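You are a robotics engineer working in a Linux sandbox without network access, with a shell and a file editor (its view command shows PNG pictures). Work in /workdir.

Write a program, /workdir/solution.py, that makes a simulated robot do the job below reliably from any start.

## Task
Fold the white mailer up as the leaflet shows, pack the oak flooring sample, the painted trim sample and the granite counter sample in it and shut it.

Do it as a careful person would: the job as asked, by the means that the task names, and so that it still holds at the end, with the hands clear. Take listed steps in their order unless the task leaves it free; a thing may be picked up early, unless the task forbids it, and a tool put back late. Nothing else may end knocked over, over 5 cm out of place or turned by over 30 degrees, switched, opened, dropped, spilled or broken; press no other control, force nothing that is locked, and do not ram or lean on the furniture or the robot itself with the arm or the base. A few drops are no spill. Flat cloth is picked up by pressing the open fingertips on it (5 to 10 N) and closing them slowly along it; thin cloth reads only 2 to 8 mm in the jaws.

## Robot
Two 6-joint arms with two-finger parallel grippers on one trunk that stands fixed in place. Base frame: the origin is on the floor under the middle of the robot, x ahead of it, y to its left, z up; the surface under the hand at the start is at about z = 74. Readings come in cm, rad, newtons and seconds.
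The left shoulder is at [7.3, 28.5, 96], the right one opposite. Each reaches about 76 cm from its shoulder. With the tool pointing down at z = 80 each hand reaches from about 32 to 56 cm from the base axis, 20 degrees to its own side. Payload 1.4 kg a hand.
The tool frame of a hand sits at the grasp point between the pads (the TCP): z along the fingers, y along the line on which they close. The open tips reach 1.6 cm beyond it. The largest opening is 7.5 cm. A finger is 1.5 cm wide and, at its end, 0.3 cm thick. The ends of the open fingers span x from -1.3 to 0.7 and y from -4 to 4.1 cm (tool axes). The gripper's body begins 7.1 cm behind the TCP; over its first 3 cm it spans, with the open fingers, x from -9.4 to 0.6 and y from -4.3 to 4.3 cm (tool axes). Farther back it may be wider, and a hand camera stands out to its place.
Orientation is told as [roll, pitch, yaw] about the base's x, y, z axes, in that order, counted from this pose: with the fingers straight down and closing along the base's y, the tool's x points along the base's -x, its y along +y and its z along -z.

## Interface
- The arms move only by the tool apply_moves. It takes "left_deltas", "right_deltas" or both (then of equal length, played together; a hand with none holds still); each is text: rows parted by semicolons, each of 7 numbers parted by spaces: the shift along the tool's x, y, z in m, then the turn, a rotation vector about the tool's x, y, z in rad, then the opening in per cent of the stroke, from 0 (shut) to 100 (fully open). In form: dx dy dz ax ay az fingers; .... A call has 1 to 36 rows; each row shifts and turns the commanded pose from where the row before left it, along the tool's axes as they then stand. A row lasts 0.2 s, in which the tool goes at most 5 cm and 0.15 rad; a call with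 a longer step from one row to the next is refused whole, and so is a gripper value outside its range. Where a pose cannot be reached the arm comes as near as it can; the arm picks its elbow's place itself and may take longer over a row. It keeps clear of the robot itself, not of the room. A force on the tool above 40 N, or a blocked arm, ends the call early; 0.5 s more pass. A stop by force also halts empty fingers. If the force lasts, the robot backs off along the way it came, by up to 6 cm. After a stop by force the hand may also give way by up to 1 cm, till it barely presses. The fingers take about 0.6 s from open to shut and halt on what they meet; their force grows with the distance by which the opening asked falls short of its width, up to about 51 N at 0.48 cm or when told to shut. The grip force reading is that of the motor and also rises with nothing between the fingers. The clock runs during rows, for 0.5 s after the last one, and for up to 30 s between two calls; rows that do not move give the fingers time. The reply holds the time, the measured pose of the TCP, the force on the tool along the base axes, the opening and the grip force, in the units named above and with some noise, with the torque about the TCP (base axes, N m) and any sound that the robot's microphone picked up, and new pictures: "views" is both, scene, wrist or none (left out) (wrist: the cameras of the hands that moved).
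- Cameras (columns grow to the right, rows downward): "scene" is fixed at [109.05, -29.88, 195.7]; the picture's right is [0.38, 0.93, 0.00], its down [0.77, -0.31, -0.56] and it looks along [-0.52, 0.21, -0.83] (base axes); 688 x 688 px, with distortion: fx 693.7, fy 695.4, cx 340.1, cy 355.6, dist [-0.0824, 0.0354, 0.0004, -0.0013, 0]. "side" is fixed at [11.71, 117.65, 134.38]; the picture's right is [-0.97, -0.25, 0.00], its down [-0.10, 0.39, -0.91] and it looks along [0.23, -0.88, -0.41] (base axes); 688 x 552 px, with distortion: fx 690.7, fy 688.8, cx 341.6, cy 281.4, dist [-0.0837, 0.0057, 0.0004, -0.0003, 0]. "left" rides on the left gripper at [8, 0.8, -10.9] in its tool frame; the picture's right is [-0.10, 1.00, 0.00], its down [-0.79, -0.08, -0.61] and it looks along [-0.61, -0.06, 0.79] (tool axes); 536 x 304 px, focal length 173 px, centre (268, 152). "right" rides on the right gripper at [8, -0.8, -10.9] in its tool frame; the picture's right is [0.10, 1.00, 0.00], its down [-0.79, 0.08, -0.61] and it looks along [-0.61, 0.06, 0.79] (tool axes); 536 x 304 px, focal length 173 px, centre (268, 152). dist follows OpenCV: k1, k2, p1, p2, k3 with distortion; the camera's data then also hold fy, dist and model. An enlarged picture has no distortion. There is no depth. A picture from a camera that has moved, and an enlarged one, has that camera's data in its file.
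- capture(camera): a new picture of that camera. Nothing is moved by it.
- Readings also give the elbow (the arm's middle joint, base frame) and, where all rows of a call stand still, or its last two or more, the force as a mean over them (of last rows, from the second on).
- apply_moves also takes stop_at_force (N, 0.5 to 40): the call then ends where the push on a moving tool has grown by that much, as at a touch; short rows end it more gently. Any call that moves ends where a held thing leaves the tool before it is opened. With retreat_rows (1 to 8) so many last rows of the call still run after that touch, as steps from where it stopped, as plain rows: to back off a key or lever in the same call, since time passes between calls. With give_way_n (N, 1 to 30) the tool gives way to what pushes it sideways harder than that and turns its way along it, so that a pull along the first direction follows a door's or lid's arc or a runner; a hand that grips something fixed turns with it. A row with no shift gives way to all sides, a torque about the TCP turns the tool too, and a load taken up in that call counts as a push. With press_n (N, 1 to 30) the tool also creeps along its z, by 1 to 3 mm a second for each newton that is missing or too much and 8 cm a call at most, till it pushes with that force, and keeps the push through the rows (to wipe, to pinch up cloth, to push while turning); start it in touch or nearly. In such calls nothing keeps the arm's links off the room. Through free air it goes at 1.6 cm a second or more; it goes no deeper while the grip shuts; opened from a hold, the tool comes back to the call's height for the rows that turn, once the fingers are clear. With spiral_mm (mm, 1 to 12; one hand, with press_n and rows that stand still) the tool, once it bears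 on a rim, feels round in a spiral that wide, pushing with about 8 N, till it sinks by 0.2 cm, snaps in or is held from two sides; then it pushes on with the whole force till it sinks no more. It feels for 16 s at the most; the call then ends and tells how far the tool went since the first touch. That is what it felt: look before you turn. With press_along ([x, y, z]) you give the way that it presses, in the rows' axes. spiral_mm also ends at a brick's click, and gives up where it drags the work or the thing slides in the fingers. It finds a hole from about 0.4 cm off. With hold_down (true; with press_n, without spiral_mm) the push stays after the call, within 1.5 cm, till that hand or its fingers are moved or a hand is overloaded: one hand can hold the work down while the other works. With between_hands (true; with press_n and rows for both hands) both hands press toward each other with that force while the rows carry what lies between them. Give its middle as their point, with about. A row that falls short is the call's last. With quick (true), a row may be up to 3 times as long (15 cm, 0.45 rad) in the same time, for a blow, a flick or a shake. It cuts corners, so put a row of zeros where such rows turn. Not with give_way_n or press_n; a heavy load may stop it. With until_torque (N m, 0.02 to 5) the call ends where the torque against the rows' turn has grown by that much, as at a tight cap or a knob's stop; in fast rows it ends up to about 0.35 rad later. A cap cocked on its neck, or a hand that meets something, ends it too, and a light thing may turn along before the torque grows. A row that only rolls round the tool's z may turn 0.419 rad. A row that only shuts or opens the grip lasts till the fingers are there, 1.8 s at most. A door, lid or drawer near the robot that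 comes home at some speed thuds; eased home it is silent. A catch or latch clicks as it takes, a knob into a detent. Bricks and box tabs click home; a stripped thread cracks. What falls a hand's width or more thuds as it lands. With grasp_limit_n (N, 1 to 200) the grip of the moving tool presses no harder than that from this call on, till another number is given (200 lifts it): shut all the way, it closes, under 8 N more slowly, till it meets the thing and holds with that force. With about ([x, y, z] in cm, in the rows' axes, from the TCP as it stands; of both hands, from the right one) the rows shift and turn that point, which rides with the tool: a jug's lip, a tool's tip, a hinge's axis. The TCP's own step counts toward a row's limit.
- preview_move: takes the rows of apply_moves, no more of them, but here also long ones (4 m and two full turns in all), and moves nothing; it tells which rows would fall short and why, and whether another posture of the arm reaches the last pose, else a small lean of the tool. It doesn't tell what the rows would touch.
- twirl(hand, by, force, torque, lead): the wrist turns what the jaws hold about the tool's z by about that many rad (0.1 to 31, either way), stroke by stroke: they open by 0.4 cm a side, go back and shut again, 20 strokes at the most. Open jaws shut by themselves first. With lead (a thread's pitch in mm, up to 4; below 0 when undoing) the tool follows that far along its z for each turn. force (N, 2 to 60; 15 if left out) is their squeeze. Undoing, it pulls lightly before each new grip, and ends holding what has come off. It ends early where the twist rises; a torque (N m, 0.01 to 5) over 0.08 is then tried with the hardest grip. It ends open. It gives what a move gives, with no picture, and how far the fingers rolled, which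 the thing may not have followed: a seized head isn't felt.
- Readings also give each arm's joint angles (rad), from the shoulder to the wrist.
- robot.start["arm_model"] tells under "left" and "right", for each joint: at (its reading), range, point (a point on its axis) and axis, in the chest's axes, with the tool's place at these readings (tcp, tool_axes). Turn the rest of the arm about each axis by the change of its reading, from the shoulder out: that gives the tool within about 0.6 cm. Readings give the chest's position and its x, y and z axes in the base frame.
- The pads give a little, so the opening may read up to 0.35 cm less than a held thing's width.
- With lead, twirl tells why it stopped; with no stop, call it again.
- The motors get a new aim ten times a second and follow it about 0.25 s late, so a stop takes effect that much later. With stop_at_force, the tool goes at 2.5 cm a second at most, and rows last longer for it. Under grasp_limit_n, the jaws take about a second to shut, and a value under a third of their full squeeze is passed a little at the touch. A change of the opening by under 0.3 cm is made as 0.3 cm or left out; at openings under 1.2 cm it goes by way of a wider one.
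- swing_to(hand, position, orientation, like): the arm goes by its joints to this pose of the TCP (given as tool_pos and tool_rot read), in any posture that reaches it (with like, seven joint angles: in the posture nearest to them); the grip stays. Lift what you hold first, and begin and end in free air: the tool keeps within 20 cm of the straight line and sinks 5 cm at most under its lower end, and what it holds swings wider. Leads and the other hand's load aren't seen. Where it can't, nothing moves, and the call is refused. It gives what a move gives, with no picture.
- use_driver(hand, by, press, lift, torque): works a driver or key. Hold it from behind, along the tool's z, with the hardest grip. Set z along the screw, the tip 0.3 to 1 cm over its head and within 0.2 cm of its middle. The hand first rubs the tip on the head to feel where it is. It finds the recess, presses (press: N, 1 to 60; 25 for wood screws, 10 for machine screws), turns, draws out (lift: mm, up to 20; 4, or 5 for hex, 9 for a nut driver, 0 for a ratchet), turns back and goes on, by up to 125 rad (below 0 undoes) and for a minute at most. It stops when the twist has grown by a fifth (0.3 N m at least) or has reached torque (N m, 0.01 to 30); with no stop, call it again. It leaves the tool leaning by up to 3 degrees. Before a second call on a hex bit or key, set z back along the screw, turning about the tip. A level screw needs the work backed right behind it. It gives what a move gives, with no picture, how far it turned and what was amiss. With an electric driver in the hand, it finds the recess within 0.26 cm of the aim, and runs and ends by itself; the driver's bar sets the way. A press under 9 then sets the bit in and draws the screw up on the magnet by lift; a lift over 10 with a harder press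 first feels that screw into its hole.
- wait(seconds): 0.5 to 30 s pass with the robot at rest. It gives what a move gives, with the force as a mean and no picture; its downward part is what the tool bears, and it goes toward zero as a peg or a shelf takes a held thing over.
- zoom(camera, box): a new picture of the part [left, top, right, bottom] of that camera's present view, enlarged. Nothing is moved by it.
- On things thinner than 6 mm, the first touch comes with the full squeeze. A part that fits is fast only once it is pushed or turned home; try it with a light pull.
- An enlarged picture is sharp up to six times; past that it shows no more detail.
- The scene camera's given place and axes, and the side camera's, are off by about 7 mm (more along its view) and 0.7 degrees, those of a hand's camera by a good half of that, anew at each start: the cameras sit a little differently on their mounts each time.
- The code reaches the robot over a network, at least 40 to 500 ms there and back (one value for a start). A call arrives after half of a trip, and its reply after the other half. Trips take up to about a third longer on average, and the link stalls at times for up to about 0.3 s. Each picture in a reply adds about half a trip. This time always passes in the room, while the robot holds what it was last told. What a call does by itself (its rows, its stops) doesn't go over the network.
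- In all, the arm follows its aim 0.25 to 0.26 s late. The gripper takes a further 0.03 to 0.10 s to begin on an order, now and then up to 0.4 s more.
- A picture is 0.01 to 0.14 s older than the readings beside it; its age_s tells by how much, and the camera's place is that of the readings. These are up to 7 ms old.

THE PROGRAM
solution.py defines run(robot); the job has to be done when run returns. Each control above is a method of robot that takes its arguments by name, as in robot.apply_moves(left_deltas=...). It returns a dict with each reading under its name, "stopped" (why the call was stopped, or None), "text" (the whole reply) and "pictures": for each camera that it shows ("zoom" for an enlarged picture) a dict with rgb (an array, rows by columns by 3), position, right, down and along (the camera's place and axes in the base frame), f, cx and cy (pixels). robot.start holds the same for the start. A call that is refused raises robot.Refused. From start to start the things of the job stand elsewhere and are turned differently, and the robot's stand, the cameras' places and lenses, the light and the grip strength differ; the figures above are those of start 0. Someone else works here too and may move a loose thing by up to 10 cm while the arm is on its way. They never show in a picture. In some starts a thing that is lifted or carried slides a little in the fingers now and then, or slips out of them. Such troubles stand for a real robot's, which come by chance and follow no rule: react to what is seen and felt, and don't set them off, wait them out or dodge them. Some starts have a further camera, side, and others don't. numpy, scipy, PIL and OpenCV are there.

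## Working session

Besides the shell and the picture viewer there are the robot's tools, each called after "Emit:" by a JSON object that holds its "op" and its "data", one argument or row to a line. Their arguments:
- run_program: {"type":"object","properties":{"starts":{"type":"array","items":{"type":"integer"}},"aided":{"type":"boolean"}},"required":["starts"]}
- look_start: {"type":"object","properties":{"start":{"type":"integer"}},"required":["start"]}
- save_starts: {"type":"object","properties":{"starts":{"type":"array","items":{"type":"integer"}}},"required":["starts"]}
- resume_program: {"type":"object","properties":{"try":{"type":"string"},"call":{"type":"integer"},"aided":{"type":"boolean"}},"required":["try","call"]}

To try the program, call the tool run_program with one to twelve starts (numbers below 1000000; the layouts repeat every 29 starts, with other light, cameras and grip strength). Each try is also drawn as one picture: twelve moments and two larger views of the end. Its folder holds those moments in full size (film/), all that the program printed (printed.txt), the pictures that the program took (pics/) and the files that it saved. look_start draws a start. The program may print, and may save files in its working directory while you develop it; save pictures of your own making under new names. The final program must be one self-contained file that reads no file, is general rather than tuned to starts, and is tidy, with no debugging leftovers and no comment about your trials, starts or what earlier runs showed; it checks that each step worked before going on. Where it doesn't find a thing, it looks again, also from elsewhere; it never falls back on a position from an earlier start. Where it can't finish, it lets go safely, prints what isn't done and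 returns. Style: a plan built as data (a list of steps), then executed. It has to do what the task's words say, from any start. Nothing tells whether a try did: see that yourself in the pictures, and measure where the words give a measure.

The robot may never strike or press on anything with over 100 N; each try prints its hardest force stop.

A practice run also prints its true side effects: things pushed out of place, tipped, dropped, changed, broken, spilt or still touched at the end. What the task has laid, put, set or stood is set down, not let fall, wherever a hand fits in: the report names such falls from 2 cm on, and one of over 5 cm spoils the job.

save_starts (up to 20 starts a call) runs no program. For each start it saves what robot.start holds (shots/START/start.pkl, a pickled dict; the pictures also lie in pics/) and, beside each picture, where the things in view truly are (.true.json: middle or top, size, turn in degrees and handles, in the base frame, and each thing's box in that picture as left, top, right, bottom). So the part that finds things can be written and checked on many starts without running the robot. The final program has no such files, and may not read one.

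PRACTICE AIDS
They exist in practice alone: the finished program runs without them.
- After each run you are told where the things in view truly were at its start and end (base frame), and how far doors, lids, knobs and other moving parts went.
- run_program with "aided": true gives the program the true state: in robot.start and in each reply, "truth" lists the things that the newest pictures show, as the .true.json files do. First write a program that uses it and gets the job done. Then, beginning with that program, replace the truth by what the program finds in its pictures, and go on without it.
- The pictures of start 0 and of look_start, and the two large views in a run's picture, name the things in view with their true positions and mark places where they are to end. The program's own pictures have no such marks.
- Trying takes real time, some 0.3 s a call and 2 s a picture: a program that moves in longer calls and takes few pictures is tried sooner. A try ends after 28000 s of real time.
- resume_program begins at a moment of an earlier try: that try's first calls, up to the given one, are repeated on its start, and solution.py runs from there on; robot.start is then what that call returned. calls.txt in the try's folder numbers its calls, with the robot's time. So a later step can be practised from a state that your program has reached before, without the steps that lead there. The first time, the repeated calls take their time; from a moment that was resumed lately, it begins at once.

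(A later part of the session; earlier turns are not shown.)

```bash
cd /workdir/dev; cat src/50_steps.py
```

```text
# ---------------------------------------------------------------- the steps

class Job(Hands):
    def slide_to(self, place):
        """Drags the blank by a fingertip on each side wall."""
        turn, at, start = tool(-20, 5, 10), (-2, 13), self.eyes.place.copy()
        places = np.linspace(start, place, 2 + int(np.linalg.norm((place - start) * [1, 1, 0.25]) / 1.2))
        paths = {}
        for side in SIDES:
            keys = [self.key(side, (*at, CARD), turn, push=-8 * Z, pace=2, place=p) for p in places]
            pull = unit(keys[-1].position - keys[0].position + 1e-6)
            paths[side] = [*self.press_keys(side, at, turn, 8), *(k._replace(push=k.push + 6 * pull) for k in keys[1:]),
                           keys[-1]._replace(push=keys[-1].push + 7 * pull),
                           *[self.key(side, (*at, CARD), turn, place=place)] * 2, self.key(side, (*at, 4), turn, place=place)]
        self.reach({side: keys[0] for side, keys in paths.items()})
        self.rig.move({side: keys[1:] for side, keys in paths.items()})
        self.eyes.look('slid')

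    def floor_hold(self, side, at):
        return self.press_keys(side, at, tool(-10, 5, 15), 20)

    def lift_back_ear(self, side, attempt=0):
        self.lift_edge(side, (8.4 - 0.6 * attempt, 13.85), -Y, 4.85, tool(0, 0, 11 + 3 * attempt), 1,
                       self.floor_hold(-side, (4, 6)), 6, 8, 1.2, 62)
        self.eyes.look('ear lifted')

    def fold_back_ear(self, side):
        turn, hinge = tool(0, 12, 25), vec(8.4, 9, 0.15)
        self.arrive(side, self.key(side, hinge + (0, 6, 6), turn), self.floor_hold(-side, (4, 6)), 7)
        self.move(side, self.key(side, hinge + (0, 6, 1), turn, pace=2),
                  *self.crease(side, hinge, Y, Z, 3.6, turn, 30, 172, 1.6, 2, 1.2), self.key(side, hinge + (0, 0, 8), turn))
        self.eyes.look('ear folded')

    def lift_inner_wall(self, side, attempt=0):
        self.lift_edge(side, (2 - attempt, 23.8), -Y, 6.9, tool(0, 0, 11 + 3 * attempt), 1,
                       self.floor_hold(-side, (4, 6)), 6, 8, 1.2, 66)
        self.eyes.look('inner lifted')

    def take_back_ear(self, side, lean, goal):
        """Grips a back ear and gives the keys that hold the back wall at any angle by it."""
        def key(angle, gap, back=0, **more):
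            turn = tool(0, lean + angle - wall)
            along, out = 4.2, 2.3
            at = vec(5.4 + along * cos(angle) - out * sin(angle), 9, 0.15 + along * sin(angle) + out * cos(angle))
            return self.key(side, at - back * turn[:, 2], turn, gap, **more)

        wall = self.eyes.angle["back wall"]
        self.reach({side: key(wall, 4, 5)})
        self.eyes.look('over ear')
        wall = self.eyes.angle["back wall"]
        self.move(side, key(wall, 4, 4), key(wall, 4, pace=1.5), key(wall, 0), key(wall, 0), grasp_limit_n=60)
        return [key(angle, 0, push=-(2 + angle / 20) * Z, pace=1) for angle in np.linspace(wall, goal, 2 + int((goal - wall) / 7))]

    def raise_back_wall(self):
        hold = self.press_keys(RIGHT, (-1.5, 13.5), tool(-15, 15, 10), 12)
        self.reach({RIGHT: hold[0]})
        self.move(RIGHT, *hold[1:])
        stroke = self.take_back_ear(LEFT, 5, 42)
        self.move(LEFT, *stroke)
        self.eyes.look('back half')
        stroke = self.take_back_ear(RIGHT, 5, 88)
        self.eyes.look('both')
        self.let_go(LEFT, 4, 7 * Z)
        self.eyes.look('left off')
        self.move(RIGHT, *stroke)
        self.eyes.look('back held')

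    def front_hold(self):
        *keys, last = self.press_keys(RIGHT, (3.7, 1.5), tool(-45, 25, 18), 24)
        return (*keys, last, last._replace(push=last.push - 4 * self.frame(RIGHT)[0] @ X))

    def lift_front_wall(self, attempt=0):
        press, down, bank = ((10, 8, 11), (13, 10, 11), (8, 8, 14), (16, 12, 12))[attempt % 4]
        self.lift_edge(LEFT, (-12.46, 3.5), X, 7.06, tool(-90, 0, -bank), -1, self.front_hold(), FULL_GAP, press, 2, 48, down)
        self.eyes.look('front lifted')

    def fold_front_wall(self):
        turn, hinge = tool(-90, 30, 0), vec(-5.4, 6.5, 0.15)
        keys = self.crease(LEFT, hinge, -X, Z, 5, turn, 25, 163, 3.0, 3, 2)
        self.arrive(LEFT, self.key(LEFT, hinge + (-8, 0, 6), turn), self.press_keys(RIGHT, (3.7, 3.7), tool(-45, 25, 18), 20), 6)
        self.move(LEFT, self.key(LEFT, hinge + (-8, 0, 0.7), turn, pace=2), *keys[:-2])
        self.eyes.look('front over')
        self.move(LEFT, *keys[-2:], self.key(LEFT, hinge + (0, 0, 10), turn))
        self.eyes.look('front folded')

    def fold_front_ear(self, side):
        wall = self.eyes.angle["front wall"]

        def on_wall(angle, height, gap, **more):
            at = vec(-5.4 - height * cos(angle), 5.5, 0.15 + height * sin(angle))
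            return self.key(-side, at, tool(-90, 35, angle - 90), gap, **more)

        turn, hinge = tool(-90, 38, 10), vec(-5.7, 9, 3.8)
        self.reach({-side: on_wall(90, 10, 5), side: self.key(side, hinge + (-2.5, 3.4, 6), turn)})
        self.rig.move({-side: [on_wall(90, 4.8, 5, pace=2), on_wall(90, 4.8, 0), on_wall(90, 4.8, 0), on_wall(84, 4.8, 0, push=-8 * Z)],
                       side: [self.key(side, hinge + (-2.5, 3.4, 0), turn, pace=2)]}, grasp_limit_n=30)
        self.eyes.look('wall held')
        self.move(side, *self.crease(side, hinge, Y, X, 3.4, turn, 0, 155, 2.0, 1.5), self.key(side, hinge + (3, 3, 6), turn))
        self.eyes.look('front ear')
        self.move(-side, on_wall(90, 4.8, 0), on_wall(90, 4.8, 3), on_wall(90, 10, 3))
        self.eyes.look('released')

    def roll_side(self, side):
        def key(y, z, lean, bank, gap=0, **more):
            return self.key(side, (0.5, y, z), tool(0, lean, bank), gap, -1, **{"pace": 1.2, **more})

        self.reach({side: key(26, 2.5, 10, 50)}, 10)
        keys = [key(26, 0.8, 10, 50), key(21, 0.9, 10, 50)]
        for angle, radius, lean, bank in ((20, 11.8, 12, 50), (40, 11.8, 20, 45), (60, 11.8, 30, 40), (80, 11.8, 40, 35), (100, 11.8, 42, 30)):
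            keys.append(key(9.33 + radius * cos(angle), radius * sin(angle), lean, bank))
        self.move(side, *keys)
        self.eyes.look('outer up')
        keys = []
        for angle, bank, gap in ((120, 26, 4), (140, 22, 7.5), (160, 18, 7.5), (185, 16, 7.5), (210, 12, 6.5), (235, 6, 4.5)):
            keys.append(key(9 + 4.6 * cos(angle), 7.1 + 4.6 * sin(angle), 42, bank, gap))
        self.move(side, *keys)
        self.eyes.look('inner down')
        self.move(side, self.key(side, (1, 9, 3.3), tool(0, 42), 2, pace=1), *[self.key(side, (1, 9, 3.3), tool(0, 42), 0)] * 3, grasp_limit_n=8)
        self.eyes.look('pinched')

    def seat_side(self, side):
        self.move(side, self.key(side, (1.5, 9, 1.6), tool(0, 42), 0, push=-12 * Z, pace=0.5), *[self.key(side, (1.5, 9, 1.6), tool(0, 42), 0, push=-14 * Z)] * 2)
        self.eyes.look('pushed')
        if self.eyes.angle[sided(side, 'wall top')] < 84:
            self.move(side, *[self.key(side, (1.5, 9, 1.0), tool(0, 42), 0, push=-16 * Z, pace=0.5)] * 4, grasp_limit_n=25)
            self.eyes.look('pushed 2')
        self.move(side, self.key(side, (1.5, 9, 2.6), tool(0, 42), 0, push=-6 * Z))

    def release_back_ear(self):
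        self.let_go(RIGHT, 2, 6 * Z)
        self.eyes.look('ear let go')

    def release_side(self, side):
        self.let_go(side, 3, 8 * Z - 2 * X)
        self.eyes.look('side let go')

    def pack(self, name, layer):
        t = self.eyes.samples[name]; width = t['size'][1]
        side = LEFT if (about(Z, -self.eyes.place[2]) @ (vec(*t['centre']) - vec(*self.eyes.place[:2], 0)))[1] > 0 else RIGHT
        arm = self.rig.arms[side]

        def grip(place, lean, height, gap, **more):
            return self.key(side, (0, 0, 0.35 + 0.55 * sin(lean) + height), tool(-90, lean), gap, place=place, **more)

        def ease(place, lean):
            return min(0.25, *(arm.solve(*grip(place, lean, height, 0)[:2])[1] for height in (0, 5))) - lean / 1000

        place, lean = max(((vec(*t['centre'][:2], t['yaw'] + turn), lean) for turn in (90, -90) for lean in (25, 32, 40)), key=lambda c: ease(*c))
        log('     ', name, side, place, lean, ease(place, lean))
        if ease(place, lean) < 0:
            raise Trouble("out of reach")
        self.reach({side: grip(place, lean, 4, FULL_GAP), -side: self.rest_key(-side)}, 10)
        self.move(side, grip(place, lean, 0, FULL_GAP, pace=1.3), *[grip(place, lean, 0, 0)] * 3, grasp_limit_n=60)
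        self.eyes.look('gripped')
        floor = CARD + 1.6 * layer
        beside = self.key(side, (-1, 21, 11), tool(-90, lean))
        self.move(side, grip(place, lean, 3, 0, pace=1.5), *self.route(side, beside, 5)[1:], grip(None, lean, 10.5, 0))
        self.eyes.look('over box')
        self.move(side, grip(None, lean, floor + 1, 0, pace=1.8), grip(None, lean, floor, 0, pace=0.6), grip(None, lean, floor, 0, push=-3 * Z))
        self.eyes.look('set down')
        self.move(side, *[grip(None, lean, floor, width + 0.7)] * 4, grip(None, lean, 11, width + 0.7, pace=2), beside._replace(gap=width + 0.7))
        self.eyes.look('packed')

    def on_lid(self, tilt, bend, beyond, y):
        """A point on the tuck, or for `beyond` below 0 on the lid, with the lid tilted forward from upright."""
        angle = tilt + bend * (beyond > 0)
        hinge = vec(5.4 + 7.06 * cos(self.eyes.angle["back wall"]), y, 7.2)
        return hinge + 10.39 * vec(-sin(tilt), 0, cos(tilt)) + beyond * vec(-sin(angle), 0, cos(angle))

    def lid_tilt(self):
        return self.eyes.angle["back wall"] + self.eyes.angle["lid"] - 90

    def fold_tuck(self):
        def clamp(tilt, y, gap, **more):
            return self.key(RIGHT, self.on_lid(tilt, 0, -3.2, y), about(Y, -tilt) @ tool(-89, 73), gap, **more)

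        def key(bend, radius=4.4, y=5, **more):
            return self.key(LEFT, self.on_lid(0, bend, radius, y), tool(-78, 72), **{"pace": 1.4, **more})

        tilt = self.lid_tilt()
        behind = tilt * 3.4 + self.eyes.angle["tuck"] - 40
        self.reach({LEFT: key(behind, 5, 13, pace=3), RIGHT: clamp(tilt, 16, 5)}, 18)
        self.move(RIGHT, clamp(tilt, 6.8, 5, pace=2), *[clamp(tilt, 6.8, 0)] * 3, clamp(0, 6.8, 0, push=-5 * Z), grasp_limit_n=40)
        self.eyes.look('lid held')
        self.move(LEFT, key(behind, 5, pace=2), *(key(bend) for bend in (*range(-10, 140, 20), *[140] * 5)))
        self.eyes.look('tuck over')
        self.move(LEFT, key(110), key(80), key(60, 6, 13, pace=3), self.wing_key(LEFT, -15, 10, 1))
        self.eyes.look('tuck folded')

    def release_lid(self):
        self.let_go(RIGHT, 3, 9 * Y + 3 * Z)
        self.move(RIGHT, self.wing_key(RIGHT, -15, 10, 1))
        self.eyes.look('lid let go')

    def wing_key(self, side, angle, radius, gap, **more):
        """The key with the jaws' front finger at an angle round a wing's hinge."""
        turn = tool(np.interp(angle, (60, 140), (-78, -89)), 70)
        return self.key(side, (5.4 - radius * sin(angle), 8.2 + radius * cos(angle), 12.2), turn, gap, -1, **more)

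    def fold_wing(self, side):
        self.move(side, self.wing_key(side, -15, 8, 1), self.wing_key(side, -20, 4.2, 1),
                  *(self.wing_key(side, angle, radius, gap, pace=1.2) for angle, radius, gap in (
                      (10, 4.2, 0), (35, 4.2, 2), (60, 4.2, 5), (85, 4, 6), (110, 3.6, 6), (130, 3.4, 5))))
        self.eyes.look('wing swept')
        self.move(side, self.wing_key(side, 160, 3, 2.4, pace=1), *[self.wing_key(side, 174, 3, 0)] * 3, grasp_limit_n=15)
        self.eyes.look('wing pinched')

    def release_wings(self):
        self.rig.wait(2)
        self.rig.move({side: [self.wing_key(side, 130, 3.4, 5, pace=1.5), self.wing_key(side, 90, 4, 6), self.wing_key(side, 30, 9, 6)] for side in SIDES})
        self.eyes.look('wings let go')

    def shut_lid(self):
        def straddle(tilt, bend, y=5.3, slack=0, down=3.3, **more):
            ends = self.on_lid(tilt, bend, -3.3, y), self.on_lid(tilt, bend, down, y)
            fingers, span = tool(-78, 70)[:, 2], ends[0] - ends[1]
            span = span - Y * (span @ fingers) / fingers[1]
            turn = np.column_stack([cross(unit(span), fingers), unit(span), fingers])
            gap = min(FULL_GAP, np.linalg.norm(span) + 0.35 + slack)
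            return self.key(LEFT, sum(ends) / 2 - (0.55 + slack / 2) * turn[:, 0], turn, gap, **more)

        def press(tilt, roll, lean, gap=FULL_GAP, **more):
            turn = tool(-78, lean) @ about(Z, roll)
            return self.key(LEFT, self.on_lid(tilt, 0, -3.3, 5.3) + 0.15 * Z - 0.55 * turn[:, 0], turn, gap, 1, **more)

        tilt, bend = self.lid_tilt(), self.eyes.angle["tuck"]
        self.rig.move({LEFT: [straddle(tilt, bend, 13, 2)], RIGHT: [self.wing_key(RIGHT, 30, 14, 6)]})
        self.rig.settle(LEFT)
        self.eyes.look('by lid')
        self.move(LEFT, straddle(tilt, bend, slack=2, pace=2), straddle(tilt, bend),
                  *(straddle(t, max(b, bend), pace=1.2) for t, b in ((12, 85), (24, 100), (36, 112), (47, 118))))
        self.eyes.look('lid 47')
        self.move(LEFT, *(straddle(t, b, down=d, pace=0.8) for t, b, d in ((55, 120, 3.3), (63, 118, 3), (70, 110, 2.2))))
        self.eyes.look('lid 63')
        self.move(LEFT, press(74, 10, 66, 5.5, pace=0.8), press(82, -5, 58, pace=0.8), press(90, -10, 45, pace=0.8),
                  *[press(90, -10, 45, push=-7 * Z)] * 8)
        self.eyes.look('lid down')
        self.move(LEFT, press(90, -10, 45), self.key(LEFT, (-3, 8, 14), tool(-78, 45), FULL_GAP, pace=1.5))
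        self.eyes.look('lid let go')
        self.rig.wait(3)
        self.eyes.look('end')
```

```bash
cd /workdir/dev; cat exp/head.py exp/e16.py; cat pre.py a.py t.py build.sh lg.sh
```

```text
import pickle, traceback
np.set_printoptions(suppress=True, precision=2, linewidth=200)
def log(*a):
    open('log.txt', 'a').write(' '.join(str(x) for x in a) + '\n')
STARTS = {0:(31.9,-15.1),1:(27.4,-9.0),2:(28.7,-6.6),3:(29.7,3.5),4:(31.4,-7.4),5:(41.1,-4.9),6:(46.6,-1.5),7:(36.2,-7.3),8:(27.7,2.4),9:(42.3,-3.1),10:(38.4,-13.7),11:(42.4,-3.4),12:(43.0,-4.9),13:(39.1,-1.0),14:(41.3,10.7),15:(27.5,-10.3),16:(44.5,0.8),17:(42.9,-3.2),18:(44.2,-13.9),19:(36.2,-24.5),20:(46.0,8.7),21:(42.6,-1.4),22:(42.2,9.3),23:(42.8,-4.4),24:(41.0,3.7),25:(39.4,3.9),26:(38.7,8.5),27:(33.1,4.4),28:(34.7,-6.1)}
def which(place): return min(STARTS, key=lambda s: np.hypot(*(vec(*STARTS[s]) - place[:2])))
class Tap:
    """Records every call."""
    def __init__(s, robot): s.r = robot; s.start = robot.start; s.Refused = robot.Refused; s.n = 0; s.rec = []; s.keep('start', {}, robot.start)
    def keep(s, name, kw, r):
        s.rec.append((name, kw, {k: v for k, v in r.items() if k != 'pictures'}, {c: {**p, 'rgb': cv2.imencode('.png', p['rgb'])[1]} for c, p in r.get('pictures', {}).items() if c != 'zoom'}))
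    def dump(s): pickle.dump(s.rec, open('rec.pkl', 'wb'))
    def __getattr__(s, name):
        if name == 'snap': raise AttributeError(name)
        f = getattr(s.r, name)
        def call(**kw):
            r = f(**kw); s.n += 1; s.keep(name, kw, r)
            extra = [l for l in r['text'].split('\n') if not l.startswith(('t:', 'left_', 'right_', 'chest', 'truth')) and 'pics/' not in l and 'joints allow' not in l and l.strip()]
            if extra and name not in ('zoom', 'capture'): log('   call', s.n, '|'.join(extra)[:230])
            return r
        return call
HOLDING = ('raise_back_wall', 'roll_side', 'seat_side', 'release_back_ear', 'fold_wing', 'release_lid', 'pack')
def play(J, steps):
    states = {}; troubles = 0
    for step in steps:
        check = step[-1] if callable(step[-1]) else None
        name, *a = step[:-1] if check else step
        if name == 'slide_to' and check(): continue
        for attempt in range(4):
            log('==', name, a, 'call', J.rig.robot.n)
            states[J.rig.robot.n] = ({s: {**m.__dict__, 'key': tuple(m.key)} for s, m in J.rig.arms.items()}, J.eyes.place.copy(), dict(J.eyes.angle), dict(J.eyes.samples))
            pickle.dump(states, open('states.pkl', 'wb'))
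            try: getattr(J, name)(*a, *([attempt] if name.startswith('lift') else []))
            except Trouble as e:
                log('TROUBLE', e)
                for s in SIDES: log('   ', NAME[s], J.tip(s), J.rig.arms[s].force, J.rig.arms[s].joints)
                J.eyes.look('TROUBLE'); J.rig.robot.dump()
                if str(e) != 'out of reach':
                    troubles += 1
                    if troubles > 3 or name in HOLDING: return
                    try:
                        for s in SIDES: J.let_go(s, 3, 8 * Z + 3 * Y)
                    except Trouble as e: return log('TROUBLE again', e)
                    if not check and attempt < 1: continue
            except Exception: log(traceback.format_exc()); J.rig.robot.dump(); return
            J.rig.robot.dump()
            if not check or check(): break
        else:
            if name != 'slide_to': return log('GAVE UP')
import time
def probe(J):
    rng = np.random.default_rng(1); A = J.rig.arms; R = J.rig.robot.r; data = []; t0 = time.time()
    def ask(pairs):
        text = {}
        for s in SIDES:
            told, rows = A[s].told, []
            for pair in pairs:
                p, T, g = pair[s]; rows.append(' '.join('%.5f' % v for v in (*told[1].T @ (p - told[0]) / 100, *rotvec(told[1].T @ T), g / .075))); told = (p, T)
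            text[NAME[s] + '_deltas'] = ';'.join(rows)
        try: t = R.preview_move(**text)['text']
        except Exception as e: t = repr(e)
        data.append((pairs, t)); pickle.dump(data, open('prev.pkl', 'wb'))
    def told(s, k):
        q = A[s].solve(k.position, k.turn)[0]; return (*A[s].chain(q + A[s].torques(q, k.push) / A[s].STIFFNESS)[:2], k.gap)
    place = (39.3, 1.9, -4); right = told(RIGHT, J.key(RIGHT, (4.4, -6, .3), tool(-35, 12, 37), push=-20 * Z, place=place))
    for y in (6.5, 9.5):
        for z in (9.6, 5):
            left = lambda x, y: told(LEFT, J.key(LEFT, (x, y, z), tool(-90, 0, -12), 4.8, -1, place=place))
            ask([{LEFT: left(-5, 25), RIGHT: (right[0] + vec(0, -12, 5), *right[1:])}, {LEFT: left(-5, 20), RIGHT: right}] + [{LEFT: left(x, y), RIGHT: right} for x in np.arange(-5, -16, -.5)])
    while len(data) < 150 and time.time() - t0 < 2400:
        pairs = []
        while len(pairs) < 36:
            at = vec(rng.uniform(-10, 8), rng.uniform(-6, 6), 0); pose = {}
            for s in SIDES:
                turn = tool(rng.choice([rng.uniform(-100, -70), rng.uniform(-50, 10)]), rng.uniform(0, 50), rng.uniform(-15, 35))
                pose[s] = told(s, J.key(s, (at[0] + rng.uniform(-6, 6), s * at[1] + 1, rng.uniform(-3, 9)), turn, rng.choice([0, 4, 7.5]), place=(38, 0, 0)))
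            new = [{LEFT: (pose[LEFT][0] + d * Y, *pose[LEFT][1:]), RIGHT: pose[RIGHT]} for d in (26, *np.arange(19, 2, -1.6))]
            if all(A[s].solve(*p[s][:2])[1] > .06 and A[s].chain(A[s].solve(*p[s][:2])[0])[2][3:, 0].min() > 22 for p in new for s in SIDES): pairs += new
        ask(pairs)
    log('probe', len(data), time.time() - t0)
def trial(J, press, down, bank):
    turn, edge = tool(-90, 0, -bank), vec(-12.46, 3.5, 0)
    def key(at, **more): return J.key(LEFT, at, turn, 7.5, -1, **more)
    def state(): J.eyes.note(J.rig.reply); return 'a %.1f tip %s F %s' % (J.eyes.angle['front wall'], np.round(J.tip(LEFT, -1) - edge, 2), (J.frame(LEFT)[0].T @ J.rig.arms[LEFT].force).round(0))
    J.arrive(LEFT, key(edge - 1.5 * X + 2.5 * Z), J.front_hold(), 2.5 if J.rig.arms[RIGHT].key.push.any() else 9)
    J.move(LEFT, key(edge - 1.5 * X - .2 * Z, pace=1.3), key(edge - 1.5 * X, push=-4 * Z), key(edge, push=-4 * Z, pace=.8), *(key(edge, push=s * press * X - down * Z) for s in (0, .5, 1)))
    pre = state(); hinge = J.tip(LEFT, -1) + 7.06 * X
    def at(a):
        ray, onward = sin(a) * Z - cos(a) * X, cos(a) * Z + sin(a) * X
        return key(hinge + 7.06 * ray, push=np.interp(a, (0, .5, 1, 2, 10), (-.6 * down, -1.5, -.5, 0, 2)) * onward - press * ray, pace=.5)
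    J.move(LEFT, *map(at, (0, .25, .5, 1, 2, 4, 5.5)))
    log('   TRIAL', press, down, bank, pre, '|', state())
    J.move(LEFT, key(edge + .3 * Z), key(edge - 1.5 * X + 2.5 * Z))
def run(robot):
    rig = Rig(Tap(robot)); J = Job(rig, Eyes(rig)); s = which(J.eyes.place); log('start', s, J.eyes.place); A = J.eyes.angle
    if s == 17: return probe(J)
    goal = vec(*{24: (37, 2, -1), 25: (37, 2, -5), 7: (37, -4, -5), 9: (40, -2, 3), 4: (36, -6, -20)}[s])
    J.trial = lambda *a: trial(J, *a)
    plan = [('slide_to', goal, lambda: np.linalg.norm((J.eyes.place - goal) * [1, .6, .25]) < 1.1)]
    if s in (7, 4): plan += [('trial', *v) for v in ((10, 8, 11), (7, 7, 11))]
    plan += [('lift_front_wall', lambda: A['front wall'] > 12), ('fold_front_wall',), ('fold_front_ear', 1), ('fold_front_ear', -1)]
    plan += [('slide_to', goal, lambda: np.linalg.norm((J.eyes.place - goal) * [1, .6, .25]) < 2)]
    for d in SIDES:
        plan += [('lift_back_ear', d, lambda d=d: A[sided(d, 'back ear')] > 14), ('fold_back_ear', d), ('lift_inner_wall', d, lambda d=d: A[sided(d, 'inner wall')] > 12)]
    plan += [('raise_back_wall',), ('roll_side', 1), ('seat_side', 1), ('release_back_ear',), ('roll_side', -1), ('seat_side', -1), ('release_side', 1), ('release_side', -1)]
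    plan += [('pack', n, i) for i, n in enumerate(('oak flooring sample', 'painted trim sample', 'granite counter sample'))]
    plan += [('fold_tuck',), ('fold_wing', 1), ('release_lid',), ('fold_wing', -1), ('release_wings',), ('shut_lid',)]
    play(J, plan)
"""pre-flight: runs the built solution.py on the stand-in. usage: pre.py x y heading edge"""
import sys,os; sys.path.insert(0,'/workdir/dev'); import sim
os.makedirs('/tmp/pre',exist_ok=True); os.chdir('/tmp/pre'); os.system('rm -f /tmp/pre/*')
a=[float(x) for x in sys.argv[1:]]; r=sim.Robot(box=a[:3],edge=a[3]); g={'__name__':'sol'}; exec(open('/workdir/solution.py').read(),g); g['run'](r)
os.system('cut -c1-170 log.txt | grep -v "^     " | tail -%s'%os.environ.get('N','12'))
from t import *
k=sys.argv[1]; P={'A':((33,-4,-15),16),'B':((37,0,0),22),'C':((41,0,0),33)}[k]
S={'front':[('lift_front_wall',),('fold_front_wall',)],'fears':[('fold_front_ear',1),('fold_front_ear',-1)],
 'ears':[(n,s) for s in SIDES for n in('lift_back_ear','fold_back_ear','lift_inner_wall')],'held':[('raise_back_wall',)],
 'box':[('roll_side',1),('seat_side',1),('release_back_ear',),('roll_side',-1),('seat_side',-1),('release_side',1),('release_side',-1)],
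 'packed':[('pack',n,i) for i,n in enumerate(sim.SAMPLES)],'wings':[('fold_tuck',),('fold_wing',1),('release_lid',),('fold_wing',-1),('release_wings',)],'shut':[('shut_lid',)]}
N=list(S); a,b=N.index(sys.argv[2]),N.index(sys.argv[-1])
J,r=job(k+N[a-1] if a else None,box=P[0],edge=P[1],err=float(os.environ.get('ERR',0)),seed=int(os.environ.get('SEED',0)))
for n in N[a:b+1]:
    if not all(do(J,*st) for st in S[n]): break
    if not os.environ.get('ERR'): keep(J,k+n)
r.sheet(views=(eval(os.environ.get('V','-60,25')),),cols=5,size=340,span=50,at=(0,0,9),out='/workdir/pics/m%s.png'%k)
"""usage in scripts: from t import *; J=job(state or box...)"""
import sys,os,time,glob; sys.path.insert(0,'/workdir/dev')
import sim
from sim import pickle
def log(*a): print(*a)
def source(vis=False): return ''.join(open(f).read() for f in sorted(glob.glob('/workdir/dev/src/[1-5]*.py')) if ('truth' in f)<=(not vis) and ('eyes' in f)<=vis)
exec(source(os.environ.get('VIS')=='1'))
np.set_printoptions(suppress=True,precision=2,linewidth=200)
def job(state=None,**kw):
    r=sim.Robot(**kw)
    if state:
        r.load(open('/workdir/dev/st/%s.pk'%state,'rb').read()); r.start=r.reply('both')
    rig=Rig(r); J=Job(rig,Eyes(rig))
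    if state:
        for s,a in pickle.load(open('/workdir/dev/st/%s.arm'%state,'rb')).items(): a['key']=Key(*a['key']); rig.arms[s].__dict__.update(a)
    return J,r
def keep(J,name):
    os.makedirs('/workdir/dev/st',exist_ok=True); open('/workdir/dev/st/%s.pk'%name,'wb').write(J.rig.robot.save())
    pickle.dump({s:{**a.__dict__,'key':tuple(a.key)} for s,a in J.rig.arms.items()},open('/workdir/dev/st/%s.arm'%name,'wb'))
def do(J,name,*a):
    r=J.rig.robot; r.hits={}; r.near={}; t=r.d.time
    try: getattr(J,name)(*a)
    except Trouble as e: print('TROUBLE',e,[v for k,v in J.rig.reply.items() if 'reach' in k]); r.snap('TROUBLE'); return False
    finally:
        H={}
        for (a_,b),v in r.hits.items(): k=a_[0]+a_[2:] if a_[1] in 'pn' else a_; H[k+'>'+b]=max(H.get(k+'>'+b,0),v)
        print('==',name,a,'%.0fs'%(r.d.time-t),r.near,' '.join('%s %.0f'%x for x in H.items() if x[1]>.2))
    return True
#!/bin/bash
# usage: build.sh exp/NAME.py   (aided experiment)
cd /workdir/dev; cat src/10_model.py src/20_arm.py src/30_truth.py src/40_hands.py src/5*.py exp/head.py $1 > ../solution.py; python3 -m py_compile ../solution.py && wc -l ../solution.py
#!/bin/bash
# usage: lg.sh 008_start7  -> one line per look
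python3 - "$@" <<'P'
import sys,re
t=open('/workdir/runs/%s/log.txt'%sys.argv[1]).read()
t=t.replace(' \n         ',' | ').replace('np.float64','')
t=re.sub(r'\[\s+','[',t); t=re.sub(r'  +',' ',t); t=re.sub(r'\.(\s|\])',r'\1',t)
if len(sys.argv)>2 and sys.argv[2]=='s': t=re.sub(r' \| .*','',t)
print('\n'.join(l[:260] for l in t.split('\n')))
P
```

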